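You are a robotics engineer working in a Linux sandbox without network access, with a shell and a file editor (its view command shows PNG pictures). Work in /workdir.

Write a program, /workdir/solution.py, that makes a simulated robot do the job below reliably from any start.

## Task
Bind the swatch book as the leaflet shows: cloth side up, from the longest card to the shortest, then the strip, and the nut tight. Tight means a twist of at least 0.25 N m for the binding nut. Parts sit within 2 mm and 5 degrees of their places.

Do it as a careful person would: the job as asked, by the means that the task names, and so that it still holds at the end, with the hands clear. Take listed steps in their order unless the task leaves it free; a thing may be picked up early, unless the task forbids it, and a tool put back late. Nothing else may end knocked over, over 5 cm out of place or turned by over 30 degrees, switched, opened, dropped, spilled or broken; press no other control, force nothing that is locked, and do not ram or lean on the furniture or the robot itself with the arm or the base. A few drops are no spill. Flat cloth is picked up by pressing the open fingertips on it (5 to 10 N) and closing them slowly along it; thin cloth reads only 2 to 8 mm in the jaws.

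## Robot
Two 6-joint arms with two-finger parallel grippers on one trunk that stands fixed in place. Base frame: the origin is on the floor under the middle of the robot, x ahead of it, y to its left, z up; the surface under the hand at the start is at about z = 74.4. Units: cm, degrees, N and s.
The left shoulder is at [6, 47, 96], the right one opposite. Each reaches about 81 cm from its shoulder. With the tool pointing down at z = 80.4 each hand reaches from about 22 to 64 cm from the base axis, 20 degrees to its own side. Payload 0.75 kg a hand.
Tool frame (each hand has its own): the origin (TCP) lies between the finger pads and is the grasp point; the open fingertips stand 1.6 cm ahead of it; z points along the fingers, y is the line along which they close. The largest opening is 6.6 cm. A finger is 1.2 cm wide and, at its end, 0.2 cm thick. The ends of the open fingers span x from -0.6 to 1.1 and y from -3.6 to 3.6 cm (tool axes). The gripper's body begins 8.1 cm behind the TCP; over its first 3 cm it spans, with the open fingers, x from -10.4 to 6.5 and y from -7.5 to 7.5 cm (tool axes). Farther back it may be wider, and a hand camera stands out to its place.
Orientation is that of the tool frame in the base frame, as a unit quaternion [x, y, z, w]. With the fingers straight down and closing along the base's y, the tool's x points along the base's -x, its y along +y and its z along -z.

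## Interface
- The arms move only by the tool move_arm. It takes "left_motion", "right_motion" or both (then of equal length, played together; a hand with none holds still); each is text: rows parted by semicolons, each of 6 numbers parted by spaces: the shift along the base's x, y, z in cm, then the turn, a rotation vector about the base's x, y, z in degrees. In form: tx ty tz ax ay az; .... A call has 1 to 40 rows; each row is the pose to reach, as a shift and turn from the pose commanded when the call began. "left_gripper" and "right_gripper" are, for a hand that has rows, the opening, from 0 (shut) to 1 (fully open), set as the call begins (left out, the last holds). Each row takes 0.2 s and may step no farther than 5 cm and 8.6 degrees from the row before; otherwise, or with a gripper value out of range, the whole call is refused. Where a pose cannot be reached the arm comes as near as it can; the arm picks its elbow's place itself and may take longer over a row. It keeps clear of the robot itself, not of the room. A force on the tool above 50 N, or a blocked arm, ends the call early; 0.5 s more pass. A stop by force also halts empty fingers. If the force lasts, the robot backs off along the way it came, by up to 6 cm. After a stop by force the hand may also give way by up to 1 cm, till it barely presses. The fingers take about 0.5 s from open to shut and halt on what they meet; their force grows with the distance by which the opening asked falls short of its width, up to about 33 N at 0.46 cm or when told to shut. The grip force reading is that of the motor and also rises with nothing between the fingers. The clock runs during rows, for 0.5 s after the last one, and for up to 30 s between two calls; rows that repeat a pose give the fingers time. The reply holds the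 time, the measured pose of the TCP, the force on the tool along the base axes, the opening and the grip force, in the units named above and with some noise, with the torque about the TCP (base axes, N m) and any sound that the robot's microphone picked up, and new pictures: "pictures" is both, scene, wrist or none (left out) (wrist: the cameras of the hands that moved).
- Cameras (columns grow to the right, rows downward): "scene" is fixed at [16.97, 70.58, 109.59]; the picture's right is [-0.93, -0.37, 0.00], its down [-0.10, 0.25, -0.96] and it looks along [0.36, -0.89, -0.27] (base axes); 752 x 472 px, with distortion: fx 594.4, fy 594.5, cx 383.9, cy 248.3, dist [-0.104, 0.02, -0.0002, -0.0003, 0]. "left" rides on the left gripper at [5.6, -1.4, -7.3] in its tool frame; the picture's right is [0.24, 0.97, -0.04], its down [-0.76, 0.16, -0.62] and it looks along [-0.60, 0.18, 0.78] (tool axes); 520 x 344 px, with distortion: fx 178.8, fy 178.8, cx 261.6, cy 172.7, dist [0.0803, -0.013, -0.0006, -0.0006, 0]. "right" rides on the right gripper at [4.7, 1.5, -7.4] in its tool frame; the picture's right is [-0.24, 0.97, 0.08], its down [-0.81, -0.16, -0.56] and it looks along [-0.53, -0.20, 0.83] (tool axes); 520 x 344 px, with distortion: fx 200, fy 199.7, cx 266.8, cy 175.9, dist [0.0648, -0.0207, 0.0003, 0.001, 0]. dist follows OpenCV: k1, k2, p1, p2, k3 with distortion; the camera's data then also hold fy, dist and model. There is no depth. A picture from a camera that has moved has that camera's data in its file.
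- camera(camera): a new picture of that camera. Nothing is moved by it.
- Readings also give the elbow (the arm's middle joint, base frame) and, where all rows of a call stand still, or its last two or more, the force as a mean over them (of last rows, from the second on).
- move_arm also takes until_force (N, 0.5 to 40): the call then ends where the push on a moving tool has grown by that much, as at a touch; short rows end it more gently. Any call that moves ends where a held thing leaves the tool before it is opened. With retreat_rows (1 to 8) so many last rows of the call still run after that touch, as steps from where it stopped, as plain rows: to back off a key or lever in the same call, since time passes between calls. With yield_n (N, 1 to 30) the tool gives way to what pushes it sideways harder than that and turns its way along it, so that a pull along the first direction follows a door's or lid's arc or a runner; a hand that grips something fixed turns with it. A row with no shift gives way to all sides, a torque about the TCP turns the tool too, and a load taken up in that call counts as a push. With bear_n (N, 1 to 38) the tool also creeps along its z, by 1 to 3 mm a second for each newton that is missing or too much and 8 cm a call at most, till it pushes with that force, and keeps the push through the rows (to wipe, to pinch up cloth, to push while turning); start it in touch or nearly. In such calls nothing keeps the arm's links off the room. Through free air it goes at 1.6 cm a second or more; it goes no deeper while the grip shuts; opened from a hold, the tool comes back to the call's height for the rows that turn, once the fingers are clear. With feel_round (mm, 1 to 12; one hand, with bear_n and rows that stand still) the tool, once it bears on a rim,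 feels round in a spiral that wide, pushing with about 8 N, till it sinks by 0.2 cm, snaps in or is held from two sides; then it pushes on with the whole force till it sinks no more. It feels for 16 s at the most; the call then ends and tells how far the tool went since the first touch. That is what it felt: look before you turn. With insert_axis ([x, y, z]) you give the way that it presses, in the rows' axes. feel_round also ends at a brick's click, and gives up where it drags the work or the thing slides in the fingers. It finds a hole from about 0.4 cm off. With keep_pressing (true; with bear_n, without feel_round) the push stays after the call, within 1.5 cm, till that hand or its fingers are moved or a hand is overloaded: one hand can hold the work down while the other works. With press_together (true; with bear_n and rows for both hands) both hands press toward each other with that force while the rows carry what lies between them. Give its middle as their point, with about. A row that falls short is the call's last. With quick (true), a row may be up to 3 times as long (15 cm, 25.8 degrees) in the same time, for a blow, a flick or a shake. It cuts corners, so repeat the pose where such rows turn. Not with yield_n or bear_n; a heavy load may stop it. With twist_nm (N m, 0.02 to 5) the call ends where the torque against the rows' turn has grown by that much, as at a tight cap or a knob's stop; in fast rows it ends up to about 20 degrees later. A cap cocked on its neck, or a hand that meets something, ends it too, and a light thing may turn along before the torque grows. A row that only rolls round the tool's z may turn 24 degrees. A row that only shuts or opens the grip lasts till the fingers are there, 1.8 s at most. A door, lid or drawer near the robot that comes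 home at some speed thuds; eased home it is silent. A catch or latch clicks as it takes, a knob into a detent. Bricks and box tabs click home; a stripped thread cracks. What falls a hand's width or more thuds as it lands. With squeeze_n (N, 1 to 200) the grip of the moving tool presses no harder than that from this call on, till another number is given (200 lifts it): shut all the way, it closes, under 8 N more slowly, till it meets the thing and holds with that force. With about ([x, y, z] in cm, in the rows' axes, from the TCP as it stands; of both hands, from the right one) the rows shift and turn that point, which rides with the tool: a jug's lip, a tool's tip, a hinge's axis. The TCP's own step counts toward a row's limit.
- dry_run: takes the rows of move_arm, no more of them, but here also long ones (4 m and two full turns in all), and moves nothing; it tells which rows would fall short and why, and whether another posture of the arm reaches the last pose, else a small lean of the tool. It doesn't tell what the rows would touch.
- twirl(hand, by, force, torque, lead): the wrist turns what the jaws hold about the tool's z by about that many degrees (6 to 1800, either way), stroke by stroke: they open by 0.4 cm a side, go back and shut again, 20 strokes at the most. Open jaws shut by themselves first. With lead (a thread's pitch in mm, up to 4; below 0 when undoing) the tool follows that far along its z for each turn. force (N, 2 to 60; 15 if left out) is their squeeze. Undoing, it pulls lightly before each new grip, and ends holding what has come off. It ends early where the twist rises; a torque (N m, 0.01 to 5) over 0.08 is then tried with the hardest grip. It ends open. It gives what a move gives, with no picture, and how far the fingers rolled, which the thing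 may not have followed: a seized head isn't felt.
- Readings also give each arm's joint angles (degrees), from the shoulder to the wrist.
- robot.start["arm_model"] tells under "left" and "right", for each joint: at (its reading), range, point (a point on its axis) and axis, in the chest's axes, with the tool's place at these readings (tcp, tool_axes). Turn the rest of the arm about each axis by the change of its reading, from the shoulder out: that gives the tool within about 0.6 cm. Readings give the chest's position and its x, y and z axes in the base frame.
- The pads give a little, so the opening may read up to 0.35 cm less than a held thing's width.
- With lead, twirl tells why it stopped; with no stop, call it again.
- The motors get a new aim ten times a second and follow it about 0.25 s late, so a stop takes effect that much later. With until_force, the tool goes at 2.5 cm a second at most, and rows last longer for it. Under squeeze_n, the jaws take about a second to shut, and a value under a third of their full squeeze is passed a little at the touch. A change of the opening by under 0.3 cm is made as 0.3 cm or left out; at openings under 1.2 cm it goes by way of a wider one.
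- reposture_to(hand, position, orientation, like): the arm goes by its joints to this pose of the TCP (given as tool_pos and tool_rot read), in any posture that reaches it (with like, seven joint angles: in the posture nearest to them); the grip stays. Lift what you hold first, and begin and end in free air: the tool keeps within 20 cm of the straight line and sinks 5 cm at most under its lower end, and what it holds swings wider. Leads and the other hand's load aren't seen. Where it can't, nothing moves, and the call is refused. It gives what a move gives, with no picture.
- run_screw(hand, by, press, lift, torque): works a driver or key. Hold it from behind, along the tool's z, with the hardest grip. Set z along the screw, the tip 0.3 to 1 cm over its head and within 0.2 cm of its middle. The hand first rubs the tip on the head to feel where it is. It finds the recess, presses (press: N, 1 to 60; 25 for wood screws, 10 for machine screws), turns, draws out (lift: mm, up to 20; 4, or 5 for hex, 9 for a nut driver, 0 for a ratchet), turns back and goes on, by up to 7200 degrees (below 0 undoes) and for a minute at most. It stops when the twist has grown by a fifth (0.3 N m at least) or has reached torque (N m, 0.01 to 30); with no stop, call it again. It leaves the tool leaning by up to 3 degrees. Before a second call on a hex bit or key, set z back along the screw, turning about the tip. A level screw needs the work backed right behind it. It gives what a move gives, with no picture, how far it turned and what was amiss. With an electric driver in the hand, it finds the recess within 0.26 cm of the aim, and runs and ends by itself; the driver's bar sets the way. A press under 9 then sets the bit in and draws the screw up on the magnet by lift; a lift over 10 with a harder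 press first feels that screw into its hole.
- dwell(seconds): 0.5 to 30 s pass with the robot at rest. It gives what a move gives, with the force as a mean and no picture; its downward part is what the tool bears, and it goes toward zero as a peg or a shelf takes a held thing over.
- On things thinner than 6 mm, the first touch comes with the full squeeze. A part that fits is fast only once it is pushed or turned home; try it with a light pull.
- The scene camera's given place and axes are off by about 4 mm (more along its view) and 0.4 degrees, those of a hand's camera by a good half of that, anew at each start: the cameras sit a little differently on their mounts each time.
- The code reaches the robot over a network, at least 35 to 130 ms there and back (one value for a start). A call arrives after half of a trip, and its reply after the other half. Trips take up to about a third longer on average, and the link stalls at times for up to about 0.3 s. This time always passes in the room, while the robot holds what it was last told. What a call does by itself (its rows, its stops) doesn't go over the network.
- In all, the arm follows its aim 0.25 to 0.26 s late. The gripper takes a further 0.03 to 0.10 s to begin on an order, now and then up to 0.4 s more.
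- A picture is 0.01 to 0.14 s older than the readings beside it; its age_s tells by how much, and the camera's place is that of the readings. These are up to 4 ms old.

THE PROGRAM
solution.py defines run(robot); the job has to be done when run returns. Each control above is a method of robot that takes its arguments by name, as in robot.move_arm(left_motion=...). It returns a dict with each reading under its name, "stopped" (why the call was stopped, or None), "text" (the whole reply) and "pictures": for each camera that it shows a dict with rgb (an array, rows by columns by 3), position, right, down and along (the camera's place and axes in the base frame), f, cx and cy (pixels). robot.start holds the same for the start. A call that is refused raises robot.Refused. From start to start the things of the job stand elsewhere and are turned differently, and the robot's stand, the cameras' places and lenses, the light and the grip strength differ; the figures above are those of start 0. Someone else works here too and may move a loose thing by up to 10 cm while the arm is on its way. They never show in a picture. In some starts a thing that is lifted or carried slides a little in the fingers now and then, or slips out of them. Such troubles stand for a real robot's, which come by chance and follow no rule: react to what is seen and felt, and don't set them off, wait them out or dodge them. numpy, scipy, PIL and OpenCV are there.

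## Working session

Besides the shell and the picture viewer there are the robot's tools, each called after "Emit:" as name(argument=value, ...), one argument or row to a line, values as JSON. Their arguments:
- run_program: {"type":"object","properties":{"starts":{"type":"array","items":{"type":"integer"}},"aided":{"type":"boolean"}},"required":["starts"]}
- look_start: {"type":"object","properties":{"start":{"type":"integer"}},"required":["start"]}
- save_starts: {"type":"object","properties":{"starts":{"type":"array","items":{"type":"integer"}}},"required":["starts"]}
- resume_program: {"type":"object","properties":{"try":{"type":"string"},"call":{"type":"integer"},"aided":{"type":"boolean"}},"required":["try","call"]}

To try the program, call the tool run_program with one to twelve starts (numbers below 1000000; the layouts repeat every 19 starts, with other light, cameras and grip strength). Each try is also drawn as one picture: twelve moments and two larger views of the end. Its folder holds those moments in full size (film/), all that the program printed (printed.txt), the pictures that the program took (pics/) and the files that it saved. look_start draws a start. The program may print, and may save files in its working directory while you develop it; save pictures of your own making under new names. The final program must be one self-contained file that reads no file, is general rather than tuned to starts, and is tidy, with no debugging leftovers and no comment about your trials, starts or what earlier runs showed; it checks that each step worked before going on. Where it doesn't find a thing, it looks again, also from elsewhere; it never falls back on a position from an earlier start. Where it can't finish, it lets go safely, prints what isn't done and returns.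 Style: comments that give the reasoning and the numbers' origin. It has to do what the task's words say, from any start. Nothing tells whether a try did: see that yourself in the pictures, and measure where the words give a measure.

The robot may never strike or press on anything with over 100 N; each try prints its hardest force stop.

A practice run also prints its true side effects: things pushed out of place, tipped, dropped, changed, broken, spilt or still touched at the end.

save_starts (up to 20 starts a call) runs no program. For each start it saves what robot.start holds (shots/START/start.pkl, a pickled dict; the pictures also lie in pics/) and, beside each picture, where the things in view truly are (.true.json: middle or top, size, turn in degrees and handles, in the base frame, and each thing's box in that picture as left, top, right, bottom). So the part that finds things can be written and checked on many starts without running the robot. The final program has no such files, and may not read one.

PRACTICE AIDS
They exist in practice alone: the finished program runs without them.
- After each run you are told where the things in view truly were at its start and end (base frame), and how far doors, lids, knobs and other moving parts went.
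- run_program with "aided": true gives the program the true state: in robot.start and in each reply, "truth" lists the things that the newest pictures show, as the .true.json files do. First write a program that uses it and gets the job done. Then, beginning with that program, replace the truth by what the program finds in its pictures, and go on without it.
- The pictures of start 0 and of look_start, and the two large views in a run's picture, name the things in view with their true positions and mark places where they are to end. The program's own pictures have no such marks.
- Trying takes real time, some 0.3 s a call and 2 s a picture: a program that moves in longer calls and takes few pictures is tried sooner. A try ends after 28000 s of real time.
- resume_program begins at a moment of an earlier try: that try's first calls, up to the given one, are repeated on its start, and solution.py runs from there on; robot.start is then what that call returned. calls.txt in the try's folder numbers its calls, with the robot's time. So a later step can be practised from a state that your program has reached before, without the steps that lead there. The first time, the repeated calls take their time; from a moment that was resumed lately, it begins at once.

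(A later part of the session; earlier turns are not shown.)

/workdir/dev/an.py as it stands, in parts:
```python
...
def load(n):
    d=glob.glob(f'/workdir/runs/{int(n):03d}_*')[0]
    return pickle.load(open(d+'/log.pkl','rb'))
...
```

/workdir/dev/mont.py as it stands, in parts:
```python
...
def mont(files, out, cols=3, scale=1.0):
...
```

View /workdir/v/a.png

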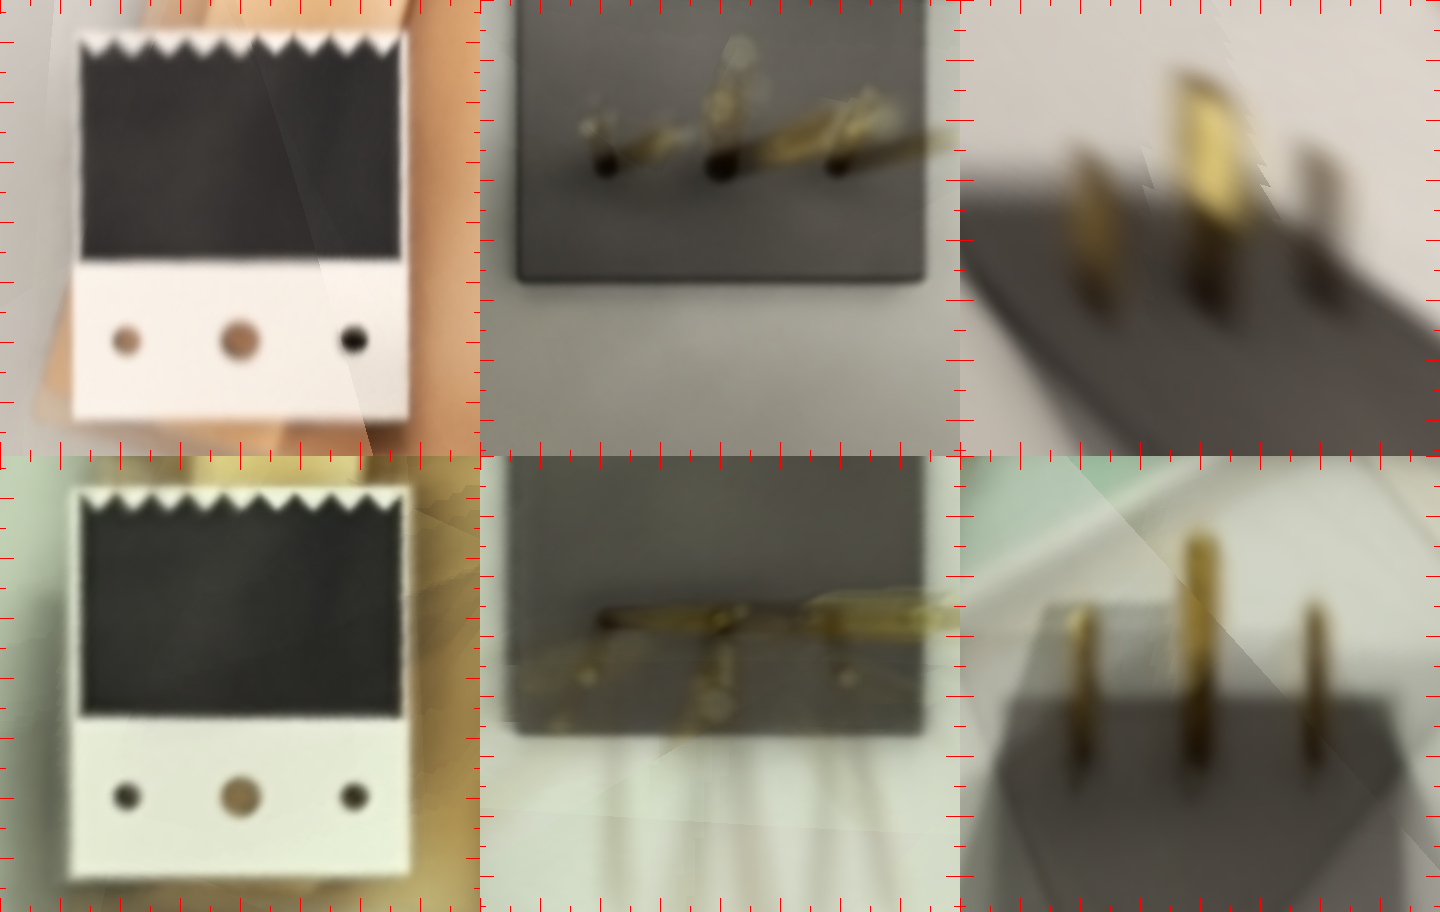

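View /workdir/v/b.png

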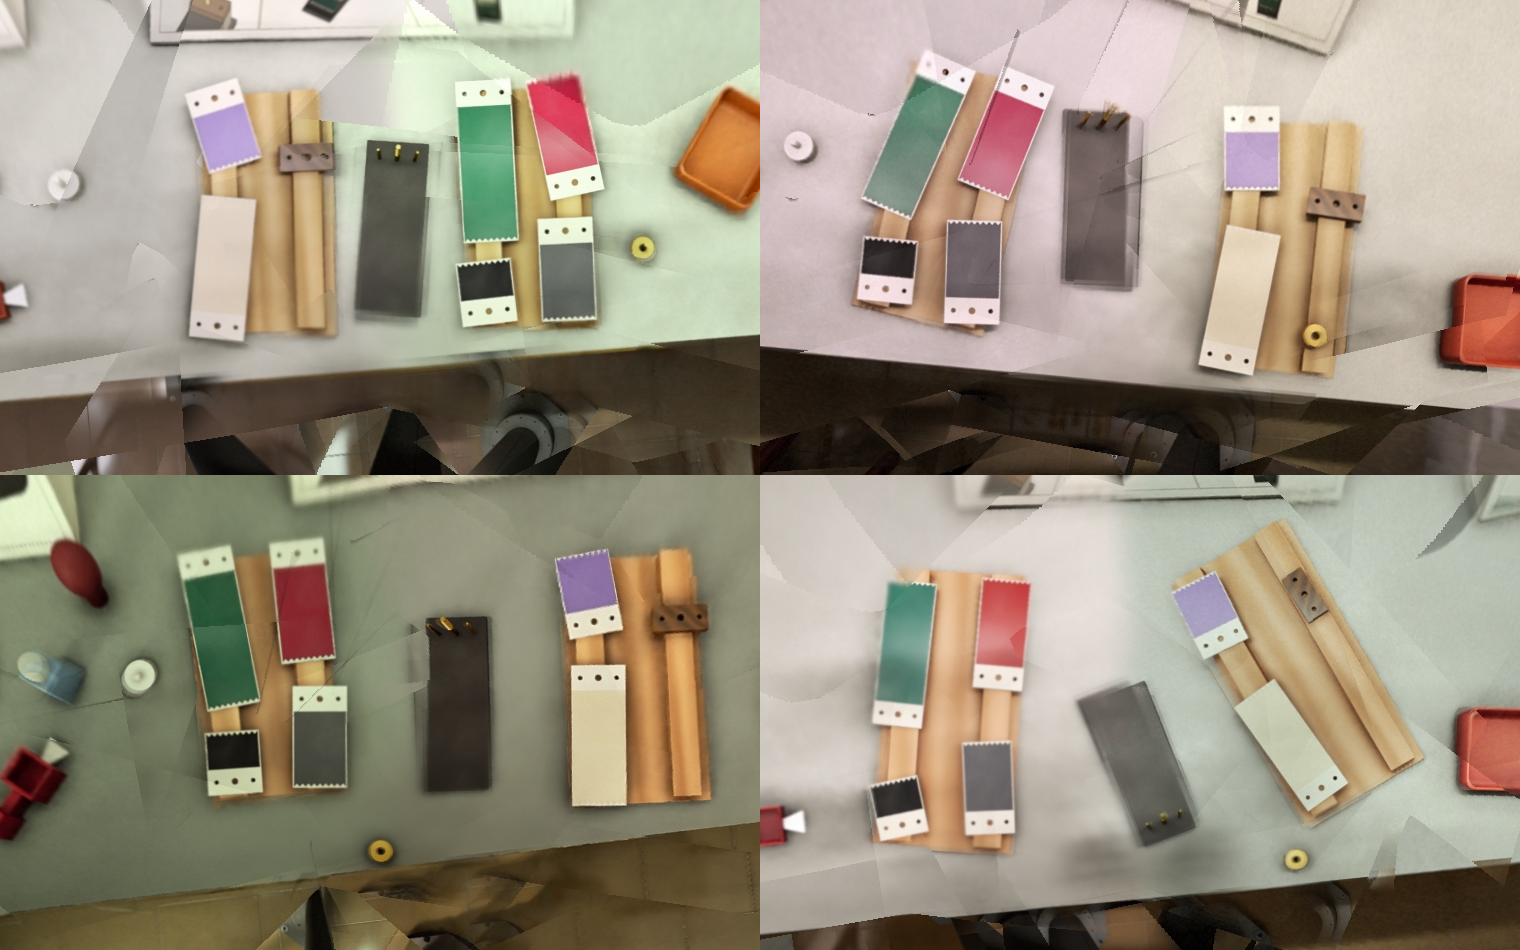

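```bash
cd /workdir
cat dev/base0.py dev/kin0.py dev/v0.py dev/e0.py dev/rec.py dev/an.py
```

```text
import numpy as np
from scipy.spatial.transform import Rotation as Rot
np.set_printoptions(precision=2, suppress=True, linewidth=200)
DOWN = np.diag([-1., 1., -1.])
def ori(yaw, lean=0.):
    # lean>0: fingers point away along -tool x (wrist goes to the camera side)
    return Rot.from_euler('z', yaw, degrees=True).as_matrix() @ DOWN @ Rot.from_euler('y', -lean, degrees=True).as_matrix()
class B:
    def __init__(s, robot):
        s.robot = robot; s.r = robot.start
    def pose(s, h):
        return np.array(s.r[h+'_tool_pos']), Rot.from_quat(s.r[h+'_tool_rot']).as_matrix()
    def rel(s, h, d, rv=(0,0,0), step=3., hold=0, **kw):
        d = np.array(d, float); rv = np.array(rv, float)
        n = int(max(1, np.ceil(np.linalg.norm(d)/step), np.ceil(np.linalg.norm(rv)/8)))
        rows = [np.r_[d, rv]*(i+1)/n for i in range(n)]; rows += [rows[-1]]*hold
        if 'grip' in kw: kw[h+'_gripper'] = kw.pop('grip')
        s.r = s.robot.move_arm(**{h+'_motion': '; '.join(' '.join('%.4f' % v for v in r) for r in rows)}, **kw)
        if s.r['stopped']: print('stopped', s.r['stopped'])
        return s.r
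    def go(s, h, p, R, it=1, **kw):
        for i in range(it):
            p0, R0 = s.pose(h)
            s.rel(h, np.array(p)-p0, Rot.from_matrix(R@R0.T).as_rotvec(degrees=True), **kw)
            p0, R0 = s.pose(h)
            if 0: print(' go', h, np.array(p), 'err', p0-p, Rot.from_matrix(R0@R.T).as_rotvec(degrees=True), 'F', s.r[h+'_force'], 'q', s.r[h+'_joint angles'])
import numpy as np
from scipy.spatial.transform import Rotation as Rot
IDX=[0,1,3,4,5,6]
class Kin:
    def __init__(s,start,h):
        m=start['arm_model'][h]; c=np.array(start['chest position'])
        s.q0=np.radians(m['at'])[IDX]; s.P=np.array(m['point'])[IDX]+c; s.A=np.array(m['axis'])[IDX]
        s.A/=np.linalg.norm(s.A,axis=1,keepdims=True)
        s.tcp=np.array(m['tcp'])+c; s.R=Rot.from_matrix(np.array(m['tool_axes']).T).as_matrix()
    def fk(s,q):
        R=np.eye(3);t=np.zeros(3);A=[];P=[]
        for i in range(6):
            A.append(R@s.A[i]);P.append(R@s.P[i]+t)
            Ri=Rot.from_rotvec(s.A[i]*(q[i]-s.q0[i])).as_matrix()
            t=t+R@(s.P[i]-Ri@s.P[i]);R=R@Ri
        p=R@s.tcp+t;A=np.array(A);P=np.array(P)
        return p,R@s.R,np.r_[np.cross(A,p-P).T,A.T]
    def ik(s,p,R,q):
        q=np.array(q,float)
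        for i in range(20):
            p0,R0,J=s.fk(q); e=np.r_[p-p0,Rot.from_matrix(R@R0.T).as_rotvec()]
            if np.abs(e).max()<1e-6:break
            q+=np.linalg.solve(J,e)
        return q
def pose(r,h): return np.array(r[h+'_tool_pos']),Rot.from_quat(r[h+'_tool_rot']).as_matrix()
def rq(r,h): return np.radians(r[h+'_joint angles'])[IDX]
import numpy as np, cv2
from scipy.spatial.transform import Rotation as Rot
from scipy.optimize import least_squares
def rv(v): return Rot.from_rotvec(v).as_matrix()
FINGER=np.array([[.6,0,1.6],[.6,.3,1.6],[-.6,0,1.6],[-.6,.3,1.6],[1.1,2.2,-2.2],[1.3,3.4,-3.2],[1.3,3.9,-4.3],[1.3,3.5,-5.5],[-1.3,3.9,-4.3],[-1.3,3.5,-5.5],[1.3,0,-6],[-1.6,0,-6],[-1.6,0,-7.5],[1,0,-7.5],[0,3,-7.5]])
class View:
    def __init__(s,pic,tool=None,width=None):
        s.rgb=pic['rgb']; s.f=np.array([pic['f'],pic['fy']]); s.c=np.array([pic['cx'],pic['cy']]); s.k=np.array(pic['dist'],float)
        s.R0=Rot.from_matrix(np.array([pic['right'],pic['down'],pic['along']]).T).as_matrix(); s.t0=np.array(pic['position'],float)
        s.R,s.t=s.R0,s.t0; s.tool=tool; s.h,s.w=s.rgb.shape[:2]
        s.free=np.ones((s.h,s.w),np.uint8)
        if tool is not None:
            for sg in (-1,1):
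                P=(FINGER+[0,width/2,0])*[1,sg,1]
                P=np.concatenate([a*P[:,None]+(1-a)*P[None] for a in np.linspace(0,1,7)]).reshape(-1,3)
                uv,ok=s.project(P@tool[1].T+tool[0],raw=True)
                cv2.fillConvexPoly(s.free,cv2.convexHull(uv[ok].astype(np.int32)),0)
            s.free=cv2.erode(s.free,np.ones((11,11),np.uint8))
        s.free[:2]=0;s.free[-2:]=0;s.free[:,:2]=0;s.free[:,-2:]=0
    def project(s,X,raw=False,R=None,t=None):
        c=(X-(s.t if t is None else t))@(s.R if R is None else R); z=c[...,2:]
        x=c[...,:2]/np.maximum(z,.05); r2=np.minimum((x*x).sum(-1,keepdims=True),3.); k=s.k
        xy=x[...,:1]*x[...,1:]
        x=x*(1+k[0]*r2+k[1]*r2*r2)+np.clip(2*k[2:4]*xy+k[3:1:-1]*(r2+2*x*x),-.05,.05)
        uv=x*s.f+s.c; ok=z[...,0]>.3
        if not raw:
            i=np.clip(uv,0,[s.w-1,s.h-1]).round().astype(int); ok&=(s.free[i[...,1],i[...,0]]>0)&(r2[...,0]<2.6)
        return uv,ok
    def rays(s,uv):
        K=np.array([[s.f[0],0,s.c[0]],[0,s.f[1],s.c[1]],[0,0,1]])
        x=cv2.undistortPointsIter(np.asarray(uv,float).reshape(-1,1,2),K,s.k,None,None,(3,30,1e-6))[:,0]
        d=np.c_[x,np.ones(len(x))]; return d/np.linalg.norm(d,axis=1,keepdims=True)
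    def top(s,z,x0=15,x1=75,y0=-50,y1=50,res=8):
        X=np.stack([*np.meshgrid(np.arange(x0,x1,1/res),np.arange(y0,y1,1/res),indexing='ij')],-1); X=np.dstack([X,np.full(X.shape[:2],z)])
        uv,ok=s.project(X); im=cv2.remap(s.rgb,uv.astype(np.float32),None,cv2.INTER_LINEAR)
        return im,ok,uv,X
def views(L,h):
    out=[]
    for n,kw,r in L:
        if h+'_tool_pos' in r: last=r
        if h in r.get('pictures',{}):
            v=View(r['pictures'][h],(np.array(last[h+'_tool_pos']),Rot.from_quat(last[h+'_tool_rot']).as_matrix()),last[h+'_gripper_width']); v.r=last; v.truth=r.get('truth'); out.append(v)
    return out
def sift_matches(V,z=76):
    sift=cv2.SIFT_create(contrastThreshold=.02); F=[]
    for v in V:
        im,ok,uv,X=v.top(z,x1=90,y0=-70,y1=70); ok&=np.linalg.norm(X-v.t,axis=2)<2.6*(v.t[2]-z)
        kp,de=sift.detectAndCompute(cv2.cvtColor(im,cv2.COLOR_RGB2GRAY),cv2.erode(ok.astype(np.uint8),np.ones((7,7))))
        p=np.float32([k.pt for k in kp]); px=cv2.remap(uv.astype(np.float32),p[None],None,cv2.INTER_LINEAR)[0]
        F.append((p/8,v.rays(px),de,np.array([k.angle for k in kp]),np.array([k.size for k in kp])))
    M=[]
    for i in range(len(V)):
        for j in range(i):
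            a,b=F[i],F[j]
            D=np.sqrt(np.maximum((a[2]**2).sum(1)[:,None]+(b[2]**2).sum(1)[None]-2*a[2]@b[2].T,0))
            D[(np.linalg.norm(a[0][:,None]-b[0][None],axis=2)>8)|(np.abs((a[3][:,None]-b[3][None]+180)%360-180)>30)]=999
            k=D.argmin(1); s=np.sort(D,1); g=(s[:,0]<220)&(s[:,0]<.75*s[:,1])&(a[4]<16)
            for n in np.nonzero(g)[0]: M.append((i,j,*a[1][n],*b[1][k[n]]))
    return np.array(M)
def calib(V,M):
    i,j=M[:,0].astype(int),M[:,1].astype(int)
    Rt=np.array([v.tool[1] for v in V]);pt=np.array([v.tool[0] for v in V]);R0=np.array([v.R0 for v in V]);t0=np.array([v.t0 for v in V])
    def poses(x):
        D=Rt@rv(x[:3])@Rt.transpose(0,2,1)
        return D@R0, pt+np.einsum('nij,nj->ni',D,t0-pt)
    def res(x):
        R,t=poses(x); a=np.einsum('nij,nj->ni',R[i],M[:,2:5]); b=np.einsum('nij,nj->ni',R[j],M[:,5:8]); d=t[j]-t[i]
        return (np.cross(a,b)*d).sum(1)/np.sqrt((np.cross(a,d)**2+np.cross(b,d)**2).sum(1)+4)*190
    r=least_squares(res,np.zeros(3),loss='cauchy',f_scale=3)
    R,t=poses(r.x)
    for v,a,b in zip(V,R,t): v.R,v.t=a,b
    return np.degrees(r.x),np.median(np.abs(res(np.zeros(3)))),np.median(np.abs(r.fun))
from v0 import *
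from scipy.ndimage import gaussian_filter1d
LEN=dict(green=16.5,cream=14.5,red=12.5,grey=10.5,purple=8.5,black=6.5)
WHITE=np.array([0,.5,.5]); LUM=np.ones(3)/3
def seg(a,b,n,pol,step=.3,trim=.15):
    a,b=np.array(a,float),np.array(b,float); L=np.linalg.norm(b-a); T=(b-a)/L; k=max(2,int(L/step))
    return np.c_[a+np.linspace(trim,L-trim,k)[:,None]*T,np.tile(np.r_[T,n,pol],(k,1))]
def ring(c,r,pol,k=12):
    a=np.arange(k)*2*np.pi/k; N=np.c_[np.cos(a),np.sin(a),0*a]
    return np.c_[c+r*N,-N[:,1],N[:,0],0*a,N,np.tile(pol,(k,1))]
def box(x0,x1,w,th,cam,pol,drop=True):
    E=[]
    for a,b,n in (([x1,-w],[x1,w],[1,0]),([x0,-w],[x0,w],[-1,0]),([x0,w],[x1,w],[0,1]),([x0,-w],[x1,-w],[0,-1])):
        z=-th if drop and (cam[:2]-a)@n>0 else 0
        E.append(seg(a+[z],b+[z],n+[0],pol))
    return E
G=dict(hx=1.3,hy=1.8,r0=.33,r1=.24,cl=-1.4,rim=.1,bx=1.7)
def model(kind,cam):
    # frame: origin centre hole on top face, x toward header end, z up
    if kind=='book': return np.concatenate(box(G['bx']-18.4,G['bx'],3.4,.4,cam,LUM))
    L=LEN[kind]; x1=G['hx']; x0=x1-L
    E=box(x0,x1,2.8,.3,cam,-WHITE,False)
    E+=[ring([0,y,0],r,WHITE) for y,r in ((0,G['r0']),(G['hy'],G['r1']),(-G['hy'],G['r1']))]
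    if kind!='cream':
        w=2.8-G['rim']
        E+=[seg([G['cl'],-w,0],[G['cl'],w,0],[1,0,0],WHITE)]+[seg([x0+.5,s*w,0],[G['cl'],s*w,0],[0,s,0],WHITE) for s in(1,-1)]
    return np.concatenate(E)
def measure(v,X,T,N,pol,rad):
    uv,ok=v.project(X); t=v.project(X+.02*T,True)[0]-uv; t/=np.linalg.norm(t,axis=1,keepdims=True)+1e-9
    n=t[:,::-1]*[1,-1]; n*=np.sign(((v.project(X+.02*N,True)[0]-uv)*n).sum(1))[:,None]
    o=np.arange(-rad-1,rad+1.01,.5)
    if not hasattr(v,'fl'): v.fl=cv2.GaussianBlur(v.rgb.astype(np.float32),(0,0),.7)
    pr=sum(cv2.remap(v.fl,(uv[:,None]+o[:,None]*n[:,None]+a*t[:,None]).astype(np.float32),None,cv2.INTER_CUBIC,borderMode=cv2.BORDER_REPLICATE) for a in(-.7,.7))/2
    g=((pr[:,2:]-pr[:,:-2])*pol[:,None]).sum(2); o=o[1:-1]
    pk=(g[:,1:-1]>=g[:,2:])&(g[:,1:-1]>g[:,:-2])
    sc=np.where(pk,g[:,1:-1],0)*np.exp(-.5*(o[1:-1]/rad)**2); k=sc.argmax(1)+1; i=np.arange(len(k))
    a,b,c=g[i,k-1],g[i,k],g[i,k+1]; d=o[k]+.25*(a-c)/np.minimum(a-2*b+c,-1e-6)
    ok&=(sc.max(1)>3)
    return ok,n,(uv*n).sum(1)+d,np.minimum(b/12,1)
# ---- dev recorder (not part of the final program)
import pickle as _pk
class Rec:
    def __init__(s, robot):
        s._r = robot; s.log = [('start', {}, robot.start)]; s.start = robot.start; s.Refused = robot.Refused
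    def __getattr__(s, name):
        f = getattr(s._r, name)
        def g(**kw):
            r = f(**kw)
            s.log.append((name, kw, r))
            return r
        return g
    def save(s):
        with open('log.pkl', 'wb') as fh: _pk.dump(s.log, fh)
_run0 = run
def run(robot):
    rec = Rec(robot)
    globals()['REC'] = rec
    try:
        _run0(rec)
    except Exception:
        import traceback; print(traceback.format_exc())
    finally:
        rec.save()
import pickle, numpy as np, cv2, json, glob, sys
from scipy.spatial.transform import Rotation as Rot
sys.path.insert(0,'/workdir/dev')
from mont import mont
np.set_printoptions(precision=2, suppress=True, linewidth=200)
def load(n):
    d=glob.glob(f'/workdir/runs/{int(n):03d}_*')[0]
    return pickle.load(open(d+'/log.pkl','rb'))
def proj(p,X):
    X=np.atleast_2d(X); R=np.array([p['right'],p['down'],p['along']])
    c=(X-p['position'])@R.T
    x=c[:,:2]/np.maximum(c[:,2:],1e-3); r2=np.minimum((x**2).sum(1,keepdims=True),4); k=p['dist']
    x=x*(1+k[0]*r2+k[1]*r2**2)
    return x*[p['f'],p['fy']]+[p['cx'],p['cy']]
def outline(t,z=None,n=20):
    w,l,h=t['size']; c=np.array(t['centre']); z=t['foot_top_z'][1] if z is None else z
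    R=Rot.from_euler('z',t['yaw'],degrees=True).as_matrix()
    P=np.array([[-1,-1],[1,-1],[1,1],[-1,1],[-1,-1]])*[w/2,l/2]
    P=np.concatenate([np.linspace(P[i],P[i+1],n) for i in range(4)])
    X=np.c_[P,np.zeros(len(P))]@R.T+c; X[:,2]=z
    return X
def line(im,uv,col,s=1):
    cv2.polylines(im,[np.round(((np.clip(uv,-2000,2000)+.5)*s-.5)*16).astype(np.int32)],False,col,1,cv2.LINE_AA,4)
```

```bash
cd /workdir; cat dev/a8.py dev/e5.py dev/e3.py dev/a10.py; python3 - <<'E'
import json,glob,pickle
for s in range(19):
    T={}
    for f in sorted(glob.glob(f'shots/{s}/pics/*.true.json')):
        d=json.load(open(f))
        d=d if isinstance(d,list) else d.get('things',d)
        for t in d: T[t['name']]=t
    if s==0: print(list(T)); print(T[list(T)[0]])
E
```

```text
from an import *; from e0 import *; from kin0 import *
def things(T):
    out={}
    for t in T:
        k=t['name'].split()[0]; R=Rot.from_euler('z',t['yaw']+90,degrees=True).as_matrix()
        if t['name']=='swatch book back': s=t['size'][1]/18.4; out['book']=[R,np.r_[t['centre'][:2],t['foot_top_z'][0]+.4*s]+R[:,0]*s*(9.2-G['bx'])]
        elif k in LEN and 'swatch' in t['name']: out[k]=[R,np.r_[t['centre'][:2],(sum(t['foot_top_z'])+t['centre'][2])/3+.15]+R[:,0]*s*(LEN[k]/2-G['hx'])]
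    return out,s
def place(v,d):
    D=rv(d[3:]); v.R=D@v.R0; v.t=v.tool[0]+d[:3]+D@(v.t0-v.tool[0])
def obs(v,TH,s,rad):
    O=[]
    for k,(R,t) in TH.items():
        E=model(k,(v.t-t)@R/s); X=E[:,:3]*s@R.T+t
        ok,n,d,w=measure(v,X,E[:,3:6]@R.T,E[:,6:9]@R.T,E[:,9:],rad); ok&=np.linalg.norm(X-v.t,axis=1)<2*(v.t[2]-t[2])
        if ok.sum()>8:
            X,n,d,w=X[ok],n[ok],d[ok],w[ok]; uv=v.project(X,True)[0]
            g=np.stack([((v.project(X+e*.01,True)[0]-uv)*n).sum(1)/.01 for e in np.eye(3)],1)
            O.append((k,X,g,d-(uv*n).sum(1),w))
    return O
if __name__=='__main__':
 res={};ims=[]
 for st in (19,22,26,32):
  L=pickle.load(open(f'/workdir/runs/006_start{st}/log.pkl','rb')); TH,s=things(L[0][2]['truth']); names=list(TH)
  VV=[]
  for h in ('right','left'):
    V=views(L,h); M=np.load(f'/tmp/M{st}{h}.npy'); K=Kin(L[0][2],h)
    i,j=M[:,0].astype(int),M[:,1].astype(int)
    Rt=np.array([v.tool[1] for v in V]);pt=np.array([v.tool[0] for v in V]);R0=np.array([v.R0 for v in V]);t0=np.array([v.t0 for v in V])
    Q=np.array([rq(v.r,h) for v in V]); J=np.array([K.fk(q)[2] for q in Q])
    def f(x): return J@x[:6]+np.c_[Rt@x[6:9]*30,0*pt]
    def rs(d):
        D=rv(d[:,3:]); R,t=D@R0, pt+d[:,:3]+np.einsum('nij,nj->ni',D,t0-pt)
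        a=np.einsum('nij,nj->ni',R[i],M[:,2:5]); b=np.einsum('nij,nj->ni',R[j],M[:,5:8]); e=t[j]-t[i]
        r=(np.cross(a,b)*e).sum(1)/np.sqrt((np.cross(a,e)**2+np.cross(b,e)**2).sum(1)+.1)*190
        return np.r_[r/(1+r*r)**.3,d[:,:3].mean(0)*30]
    D=f(least_squares(lambda x:np.r_[rs(f(x)),x*100],np.zeros(9)).x)
    for v,d,q,Jv in zip(V,D,Q,J): v.d=d; v.q=q; v.J=Jv; v.hand=h; place(v,d)
    for rad in (12,10,8,6,4,3):
        for v in V:
            H=np.diag([1/.4**2]*3+[1/.015**2]*3); b=np.zeros(6)
            for k,X,g,r,w in obs(v,TH,s,rad):
                A=-np.c_[g,np.cross(X-v.tool[0]-v.d[:3],g)]; w=w/(1+(r/rad*2)**2)/rad
                H=H+A.T@(A*w[:,None]); b+=A.T@(r*w)
            v.d=v.d+np.linalg.solve(H,b); place(v,v.d)
    VV+=V
  V=VV; nv=len(V); N=6*nv+3*len(TH); acc=np.zeros(N)
  for rad in (3,3,2,2,2,2):
    P=np.r_[np.tile([1/2.**2]*3+[1/.2**2]*3,nv),np.tile([1/.03**2,1/.03**2,1/.005**2],len(TH))]
    acc[:6*nv]=np.concatenate([v.d for v in V]); H=np.diag(P); b=-P*acc
    for iv,v in enumerate(V):
        v.res=[]
        for k,X,g,r,w in obs(v,TH,s,rad):
            A=np.c_[-g,-np.cross(X-v.tool[0]-v.d[:3],g),g[:,:2],np.cross(X-TH[k][1],g)[:,2]]; w=w/(1+(r/.7)**2); v.res+=list(r)
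            ix=np.r_[6*iv+np.arange(6),6*nv+3*names.index(k)+np.arange(3)]
            H[np.ix_(ix,ix)]+=A.T@(A*w[:,None]); b[ix]+=A.T@(r*w)
    x=np.linalg.solve(H,b); acc+=x
    for iv,v in enumerate(V): v.d=v.d+x[6*iv:6*iv+6]; place(v,v.d); v.sd=np.sqrt(np.diag(np.linalg.inv(H[6*iv:6*iv+6,6*iv:6*iv+6])))
    for ik,k in enumerate(names): e=x[6*nv+3*ik:][:3]; TH[k]=[rv([0,0,e[2]])@TH[k][0],TH[k][1]+[e[0],e[1],0]]
  for v in V: del v.fl; v.r={k:a for k,a in v.r.items() if k!='pictures'}
  res[st]=(V,TH,s)
  print(st,s,np.array([np.median(np.abs(v.res)) if len(v.res) else 9 for v in V]))
  for v in (V[9],V[25],V[40]):
    im=v.rgb.copy()
    for k,(R,t) in TH.items():
        uv,ok=v.project(model(k,(v.t-t)@R/s)[:,:3]*s@R.T+t)
        for p in uv[ok].round().astype(int): im[p[1],p[0]]=(0,255,0)
    ims.append(im)
 pickle.dump(res,open('/tmp/ba.pkl','wb')); mont(ims,'/workdir/v/a.png',3)
def run(robot):
    b = B(robot); rng=np.random.default_rng(int(robot.start['left_tool_pos'][0]*100))
    cmd={}
    for h,sg in (('right',-1),('left',1)):
        b.r=robot.reposture_to(hand=h,position=[28,30*sg,98],orientation=[0,1,0,0]); cmd[h]=(np.array([28,30.*sg,98]),DOWN)
    def to(h,p,R,**kw):
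        pc,Rc=cmd[h]; p=np.array(p,float)
        b.rel(h,p-pc,Rot.from_matrix(R@Rc.T).as_rotvec(degrees=True),hold=1,**kw); cmd[h]=(p,R)
    for h,sg in (('right',-1),('left',1)):
        for x,y,z,yaw in [(28,30,98,0),(42,32,98,0),(52,24,96,0),(44,14,96,-30),(36,2,94,0),(28,12,98,30)]:
            to(h,[x,y*sg,z],ori(yaw*sg),grip=0,pictures='wrist')
        n=0;yw=0
        while n<16:
            p=np.array([rng.uniform(30,52),sg*rng.uniform(-5,25),rng.uniform(85,91)]); yaw=np.clip(yw+rng.uniform(-90,70),-190,60); lean=rng.choice([0,0,20,-20])
            R=ori(yaw*sg,lean); w=p-20*R[:,2]-[6,47*sg,96]
            if not 25<np.linalg.norm(w)<59: continue
            q=p-R[:,0]*3
            if q[0]<33: continue
            n+=1; yw=yaw
            to(h,p,R,grip=1,pictures='wrist')
        to(h,[36,sg*4,86],ori(-60*sg)); to(h,[36,sg*4,85],ori(0))
        for i in range(8):
            to(h,[36,sg*4,85]+rng.uniform(-1.5,1.5,3),ori(rng.uniform(-3,3)),pictures='wrist')
        to(h,[24,35*sg,98],ori(0))
def run(robot):
    b = B(robot); h='right'
    def show(tag, name):
        r = robot.camera(camera=h)
        print(tag, 'w', b.r[h+'_gripper_width'], 'f', b.r[h+'_finger_force'], b.r[h+'_tool_pos'], b.r[h+'_force'], [(t['centre'],t['yaw'],t['tilt']) for t in r['truth'] if name in t['name']], b.r.get('sound'))
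    b.go('left', [25, 30, 100], ori(0))
    b.go(h, [41.5,-11.4,81], ori(7), it=2)
    b.go(h, [41.5,-11.4,77.3], ori(7), it=2)
    show('open','black')
    b.rel(h,[0,0,0],grip=0,squeeze_n=10,hold=3); show('shut 10','black')
    b.rel(h,[0,0,4]); show('lift','black')
    b.rel(h,[0,0,0],grip=0,squeeze_n=200,hold=3); show('shut max','black')
    b.go(h, [39,-31,81], ori(7), it=2)
    b.go(h, [39,-31,76.3], ori(7), it=2); show('down','black')
    b.rel(h,[0,0,0],grip=1,hold=3); show('open','black')
    for i in range(8):
        b.rel(h,[0,0,-.2]); print(b.r[h+'_tool_pos'], b.r[h+'_force'])
    b.rel(h,[0,0,0],grip=0,squeeze_n=10,hold=3); show('shut 10','black')
    b.rel(h,[0,0,5]); show('lift','black')
    b.go(h, [39,-31,76.3], ori(7), it=1)
    b.rel(h,[0,0,0],grip=1,hold=3); show('open','black')
    b.rel(h,[0,0,10])
    b.go(h, [56,-2,84], ori(86,0)@Rot.from_euler('x',0,degrees=True).as_matrix() if 0 else ori(45,35), it=2, grip=.4)
    show('above','back')
    b.go(h, [55.6,-2.7,79], ori(45,35), it=2); show('at post','back')
    b.rel(h,[0,0,0],grip=0,squeeze_n=200,hold=3); show('shut','back')
    b.rel(h,[-3,0,0],step=.5); show('drag','back')
    b.rel(h,[0,0,5],step=.5); show('lift','back')
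    b.rel(h,[-5,0,0],[0,0,40],step=.5); show('turn','back')
    b.rel(h,[0,0,0],[0,0,-40],step=.5); show('turn','back')
    b.rel(h,[0,0,-5],step=.5); show('down','back')
    b.rel(h,[0,0,0],grip=.5,hold=3); b.rel(h,[0,0,8]); show('open','back')
from an import *; from e0 import *
res=pickle.load(open('/tmp/ba.pkl','rb')); ims=[]
def grid(im,x0,y0,r):
    im=im.astype(np.uint8).copy()
    for k in range(-20,20):
        u=int(round((k*.5-y0)*r)); v=int(round((k*.5-x0)*r)); l=14 if k%2==0 else 6
        if 0<=u<im.shape[1]: im[:l,u]=(255,0,0); im[-l:,u]=(255,0,0)
        if 0<=v<im.shape[0]: im[v,:l]=(255,0,0); im[v,-l:]=(255,0,0)
    return im
r=60
for st in (32,19):
  VV,TH,s=res[st]
  for k in ('black','book'):
    R,t=TH[k]
    x0=-5.7 if k=='black' else -3
    P=np.dstack([*np.meshgrid(np.arange(x0,x0+7.6,1/r),np.arange(-4,4,1/r),indexing='ij')]); P=np.dstack([P,0*P[...,0]])
    acc=0;W=0
    for v in VV:
        d=np.linalg.norm(v.t-t)
        if d>34 or v.sd[:3].max()>.08: continue
        uv,ok=v.project(P*s@R.T+t); w=ok[...,None]/(d/15)**8; acc=acc+cv2.remap(v.rgb,uv.astype(np.float32),None,cv2.INTER_CUBIC)*w; W=W+w
    ims.append(grid(acc/(W+1e-12),x0,-4,r))
  R,t=TH['book']; best=None
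  for x in [0]:
    A=np.dstack([*np.meshgrid(np.arange(5,-2.6,-1/r),np.arange(-4,4,1/r),indexing='ij')]); P=np.dstack([0*A[...,0]+x,A[...,1],A[...,0]])
    acc=0;W=0
    for v in VV:
        d=np.linalg.norm(v.t-t); c=(v.t-t)@R
        if v.sd[:3].max()>.08 or abs(c[0])<.4*d or (c[0]>0 and st==22): continue
        uv,ok=v.project(P*s@R.T+t); w=ok[...,None]/(d/15)**8; acc=acc+cv2.remap(v.rgb,uv.astype(np.float32),None,cv2.INTER_CUBIC)*w; W=W+w
    ims.append(grid(acc/(W+1e-12),-5,-4,r))
mont(ims,'/workdir/v/a.png',3)
ims=[]
for st,(VV,TH,s) in res.items():
    acc=0;W=0
    for v in VV:
        if v.sd[:3].max()>.1: continue
        im,ok,uv,X=v.top(TH['green'][1][2],x0=22,x1=72,y0=-40,y1=40,res=9.5); w=ok[...,None]*((v.t[2]-76)/np.linalg.norm(X-v.t,axis=2,keepdims=True))**30; acc=acc+im*w;W=W+w
    ims.append((acc/(W+1e-30)).astype(np.uint8)[::-1,::-1])
mont(ims,'/workdir/v/b.png',2)
['swatch book back', 'green satin swatch', 'cream cotton swatch', 'red satin swatch', 'grey wool swatch', 'purple lining swatch', 'black crepe swatch', 'binding strip', 'binding nut', 'card rest', 'orange tray']
{'name': 'swatch book back', 'centre': [48.1, -1.4, 76.6], 'size': [7.0, 19.0, 4.3], 'yaw': -94.0, 'tilt': 0, 'foot_top_z': [74.4, 78.7], 'box': [303, 301, 439, 359]}
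```

```bash
cd /workdir; cat > dev/lay.py <<'E'
import json,glob,pickle,numpy as np
def layout(s):
    T={}
    for f in sorted(glob.glob(f'/workdir/shots/{s}/pics/*.true.json')):
        d=json.load(open(f))
        d=d if isinstance(d,list) else d.get('things',d)
        for t in d:
            k=t['name']
            if k=='card rest': k+=' L' if t['centre'][1]>0 else ' R'
            T[k]=t
    return T
if __name__=='__main__':
    import cv2
    from mont import mont
    ims=[]
    col=dict(green=(0,140,80),cream=(220,200,150),red=(200,0,40),grey=(110,110,120),purple=(150,120,220),black=(0,0,0),swatch=(60,60,60),card=(240,215,180))
    r=4.2
    for s in range(19):
        T=layout(s); im=np.full((int(58*r),int(90*r),3),255,np.uint8)
        px=lambda P:np.round(np.c_[(42-P[:,1])*r,(73-P[:,0])*r]*16).astype(np.int32)
        for k in sorted(T,key=lambda k:T[k]['foot_top_z'][0]-9*('rest' in k)):
            t=T[k]; a=np.radians(t['yaw']); R=np.array([[np.cos(a),-np.sin(a)],[np.sin(a),np.cos(a)]]); w,l=t['size'][:2]
            P=np.array([[-1,-1],[1,-1],[1,1],[-1,1]])*[w/2,l/2]@R.T+t['centre'][:2]
            c=col.get(k.split()[0],(220,220,255)); c=(130,70,20) if 'strip' in k else (230,180,0) if 'nut' in k else c
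            cv2.fillConvexPoly(im,px(P),c,cv2.LINE_AA,4)
            if 'swatch' in k:
                P=np.array([[-w/2,l/2],[w/2,l/2],[w/2,l/2-2.6],[-w/2,l/2-2.6]])@R.T+t['centre'][:2]
                cv2.fillConvexPoly(im,px(P),(0,200,255),cv2.LINE_AA,4)
        for sg in (1,-1): cv2.circle(im,tuple(int(v) for v in px(np.array([[6,47*sg]]))[0]),int(60*r*16),(255,0,0),1,cv2.LINE_AA,4)
        cv2.putText(im,str(s),(3,15),0,.5,(0,0,0)); im[:,0]=0; im[0]=0; ims.append(im)
    mont(ims,'/workdir/v/a.png',4)
E
cd dev; python3 lay.py; python3 -c "
import pickle;s=pickle.load(open('/workdir/shots/0/start.pkl','rb'));print(s['arm_model']['right'])"
```

```text
{'at': [40.92, 8.86, 0.0, 83.76, 0.14, 88.67, 40.54], 'range': [[-175.0, 175.0], [-104.0, 70.0], [0.0, 0.0], [2.0, 178.0], [-175.0, 175.0], [-105.0, 126.0], [-175.0, 175.0]], 'point': [[6.0, -47.0, -4.8], [6.0, -47.0, 0.0], [6.0, -47.0, 0.0], [13.94, -40.12, 28.72], [29.04, -27.03, 27.81], [36.59, -20.49, 27.35], [36.39, -20.63, 16.88]], 'axis': [[0.0, 0.0, 1.0], [-0.655, 0.7557, 0.0], [0.0, 0.0, 0.0], [-0.655, 0.7557, 0.0], [0.7549, 0.6543, -0.0457], [-0.6549, 0.7557, 0.0025], [-0.0187, -0.0129, -0.9997]], 'slides': [False, False, False, False, False, False, False], 'tcp': [36.22, -20.75, 7.38], 'tool_axes': [[-0.9998, -0.0055, 0.018], [-0.0058, 0.9999, -0.0128], [-0.0179, -0.0129, -0.9998]]}
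```

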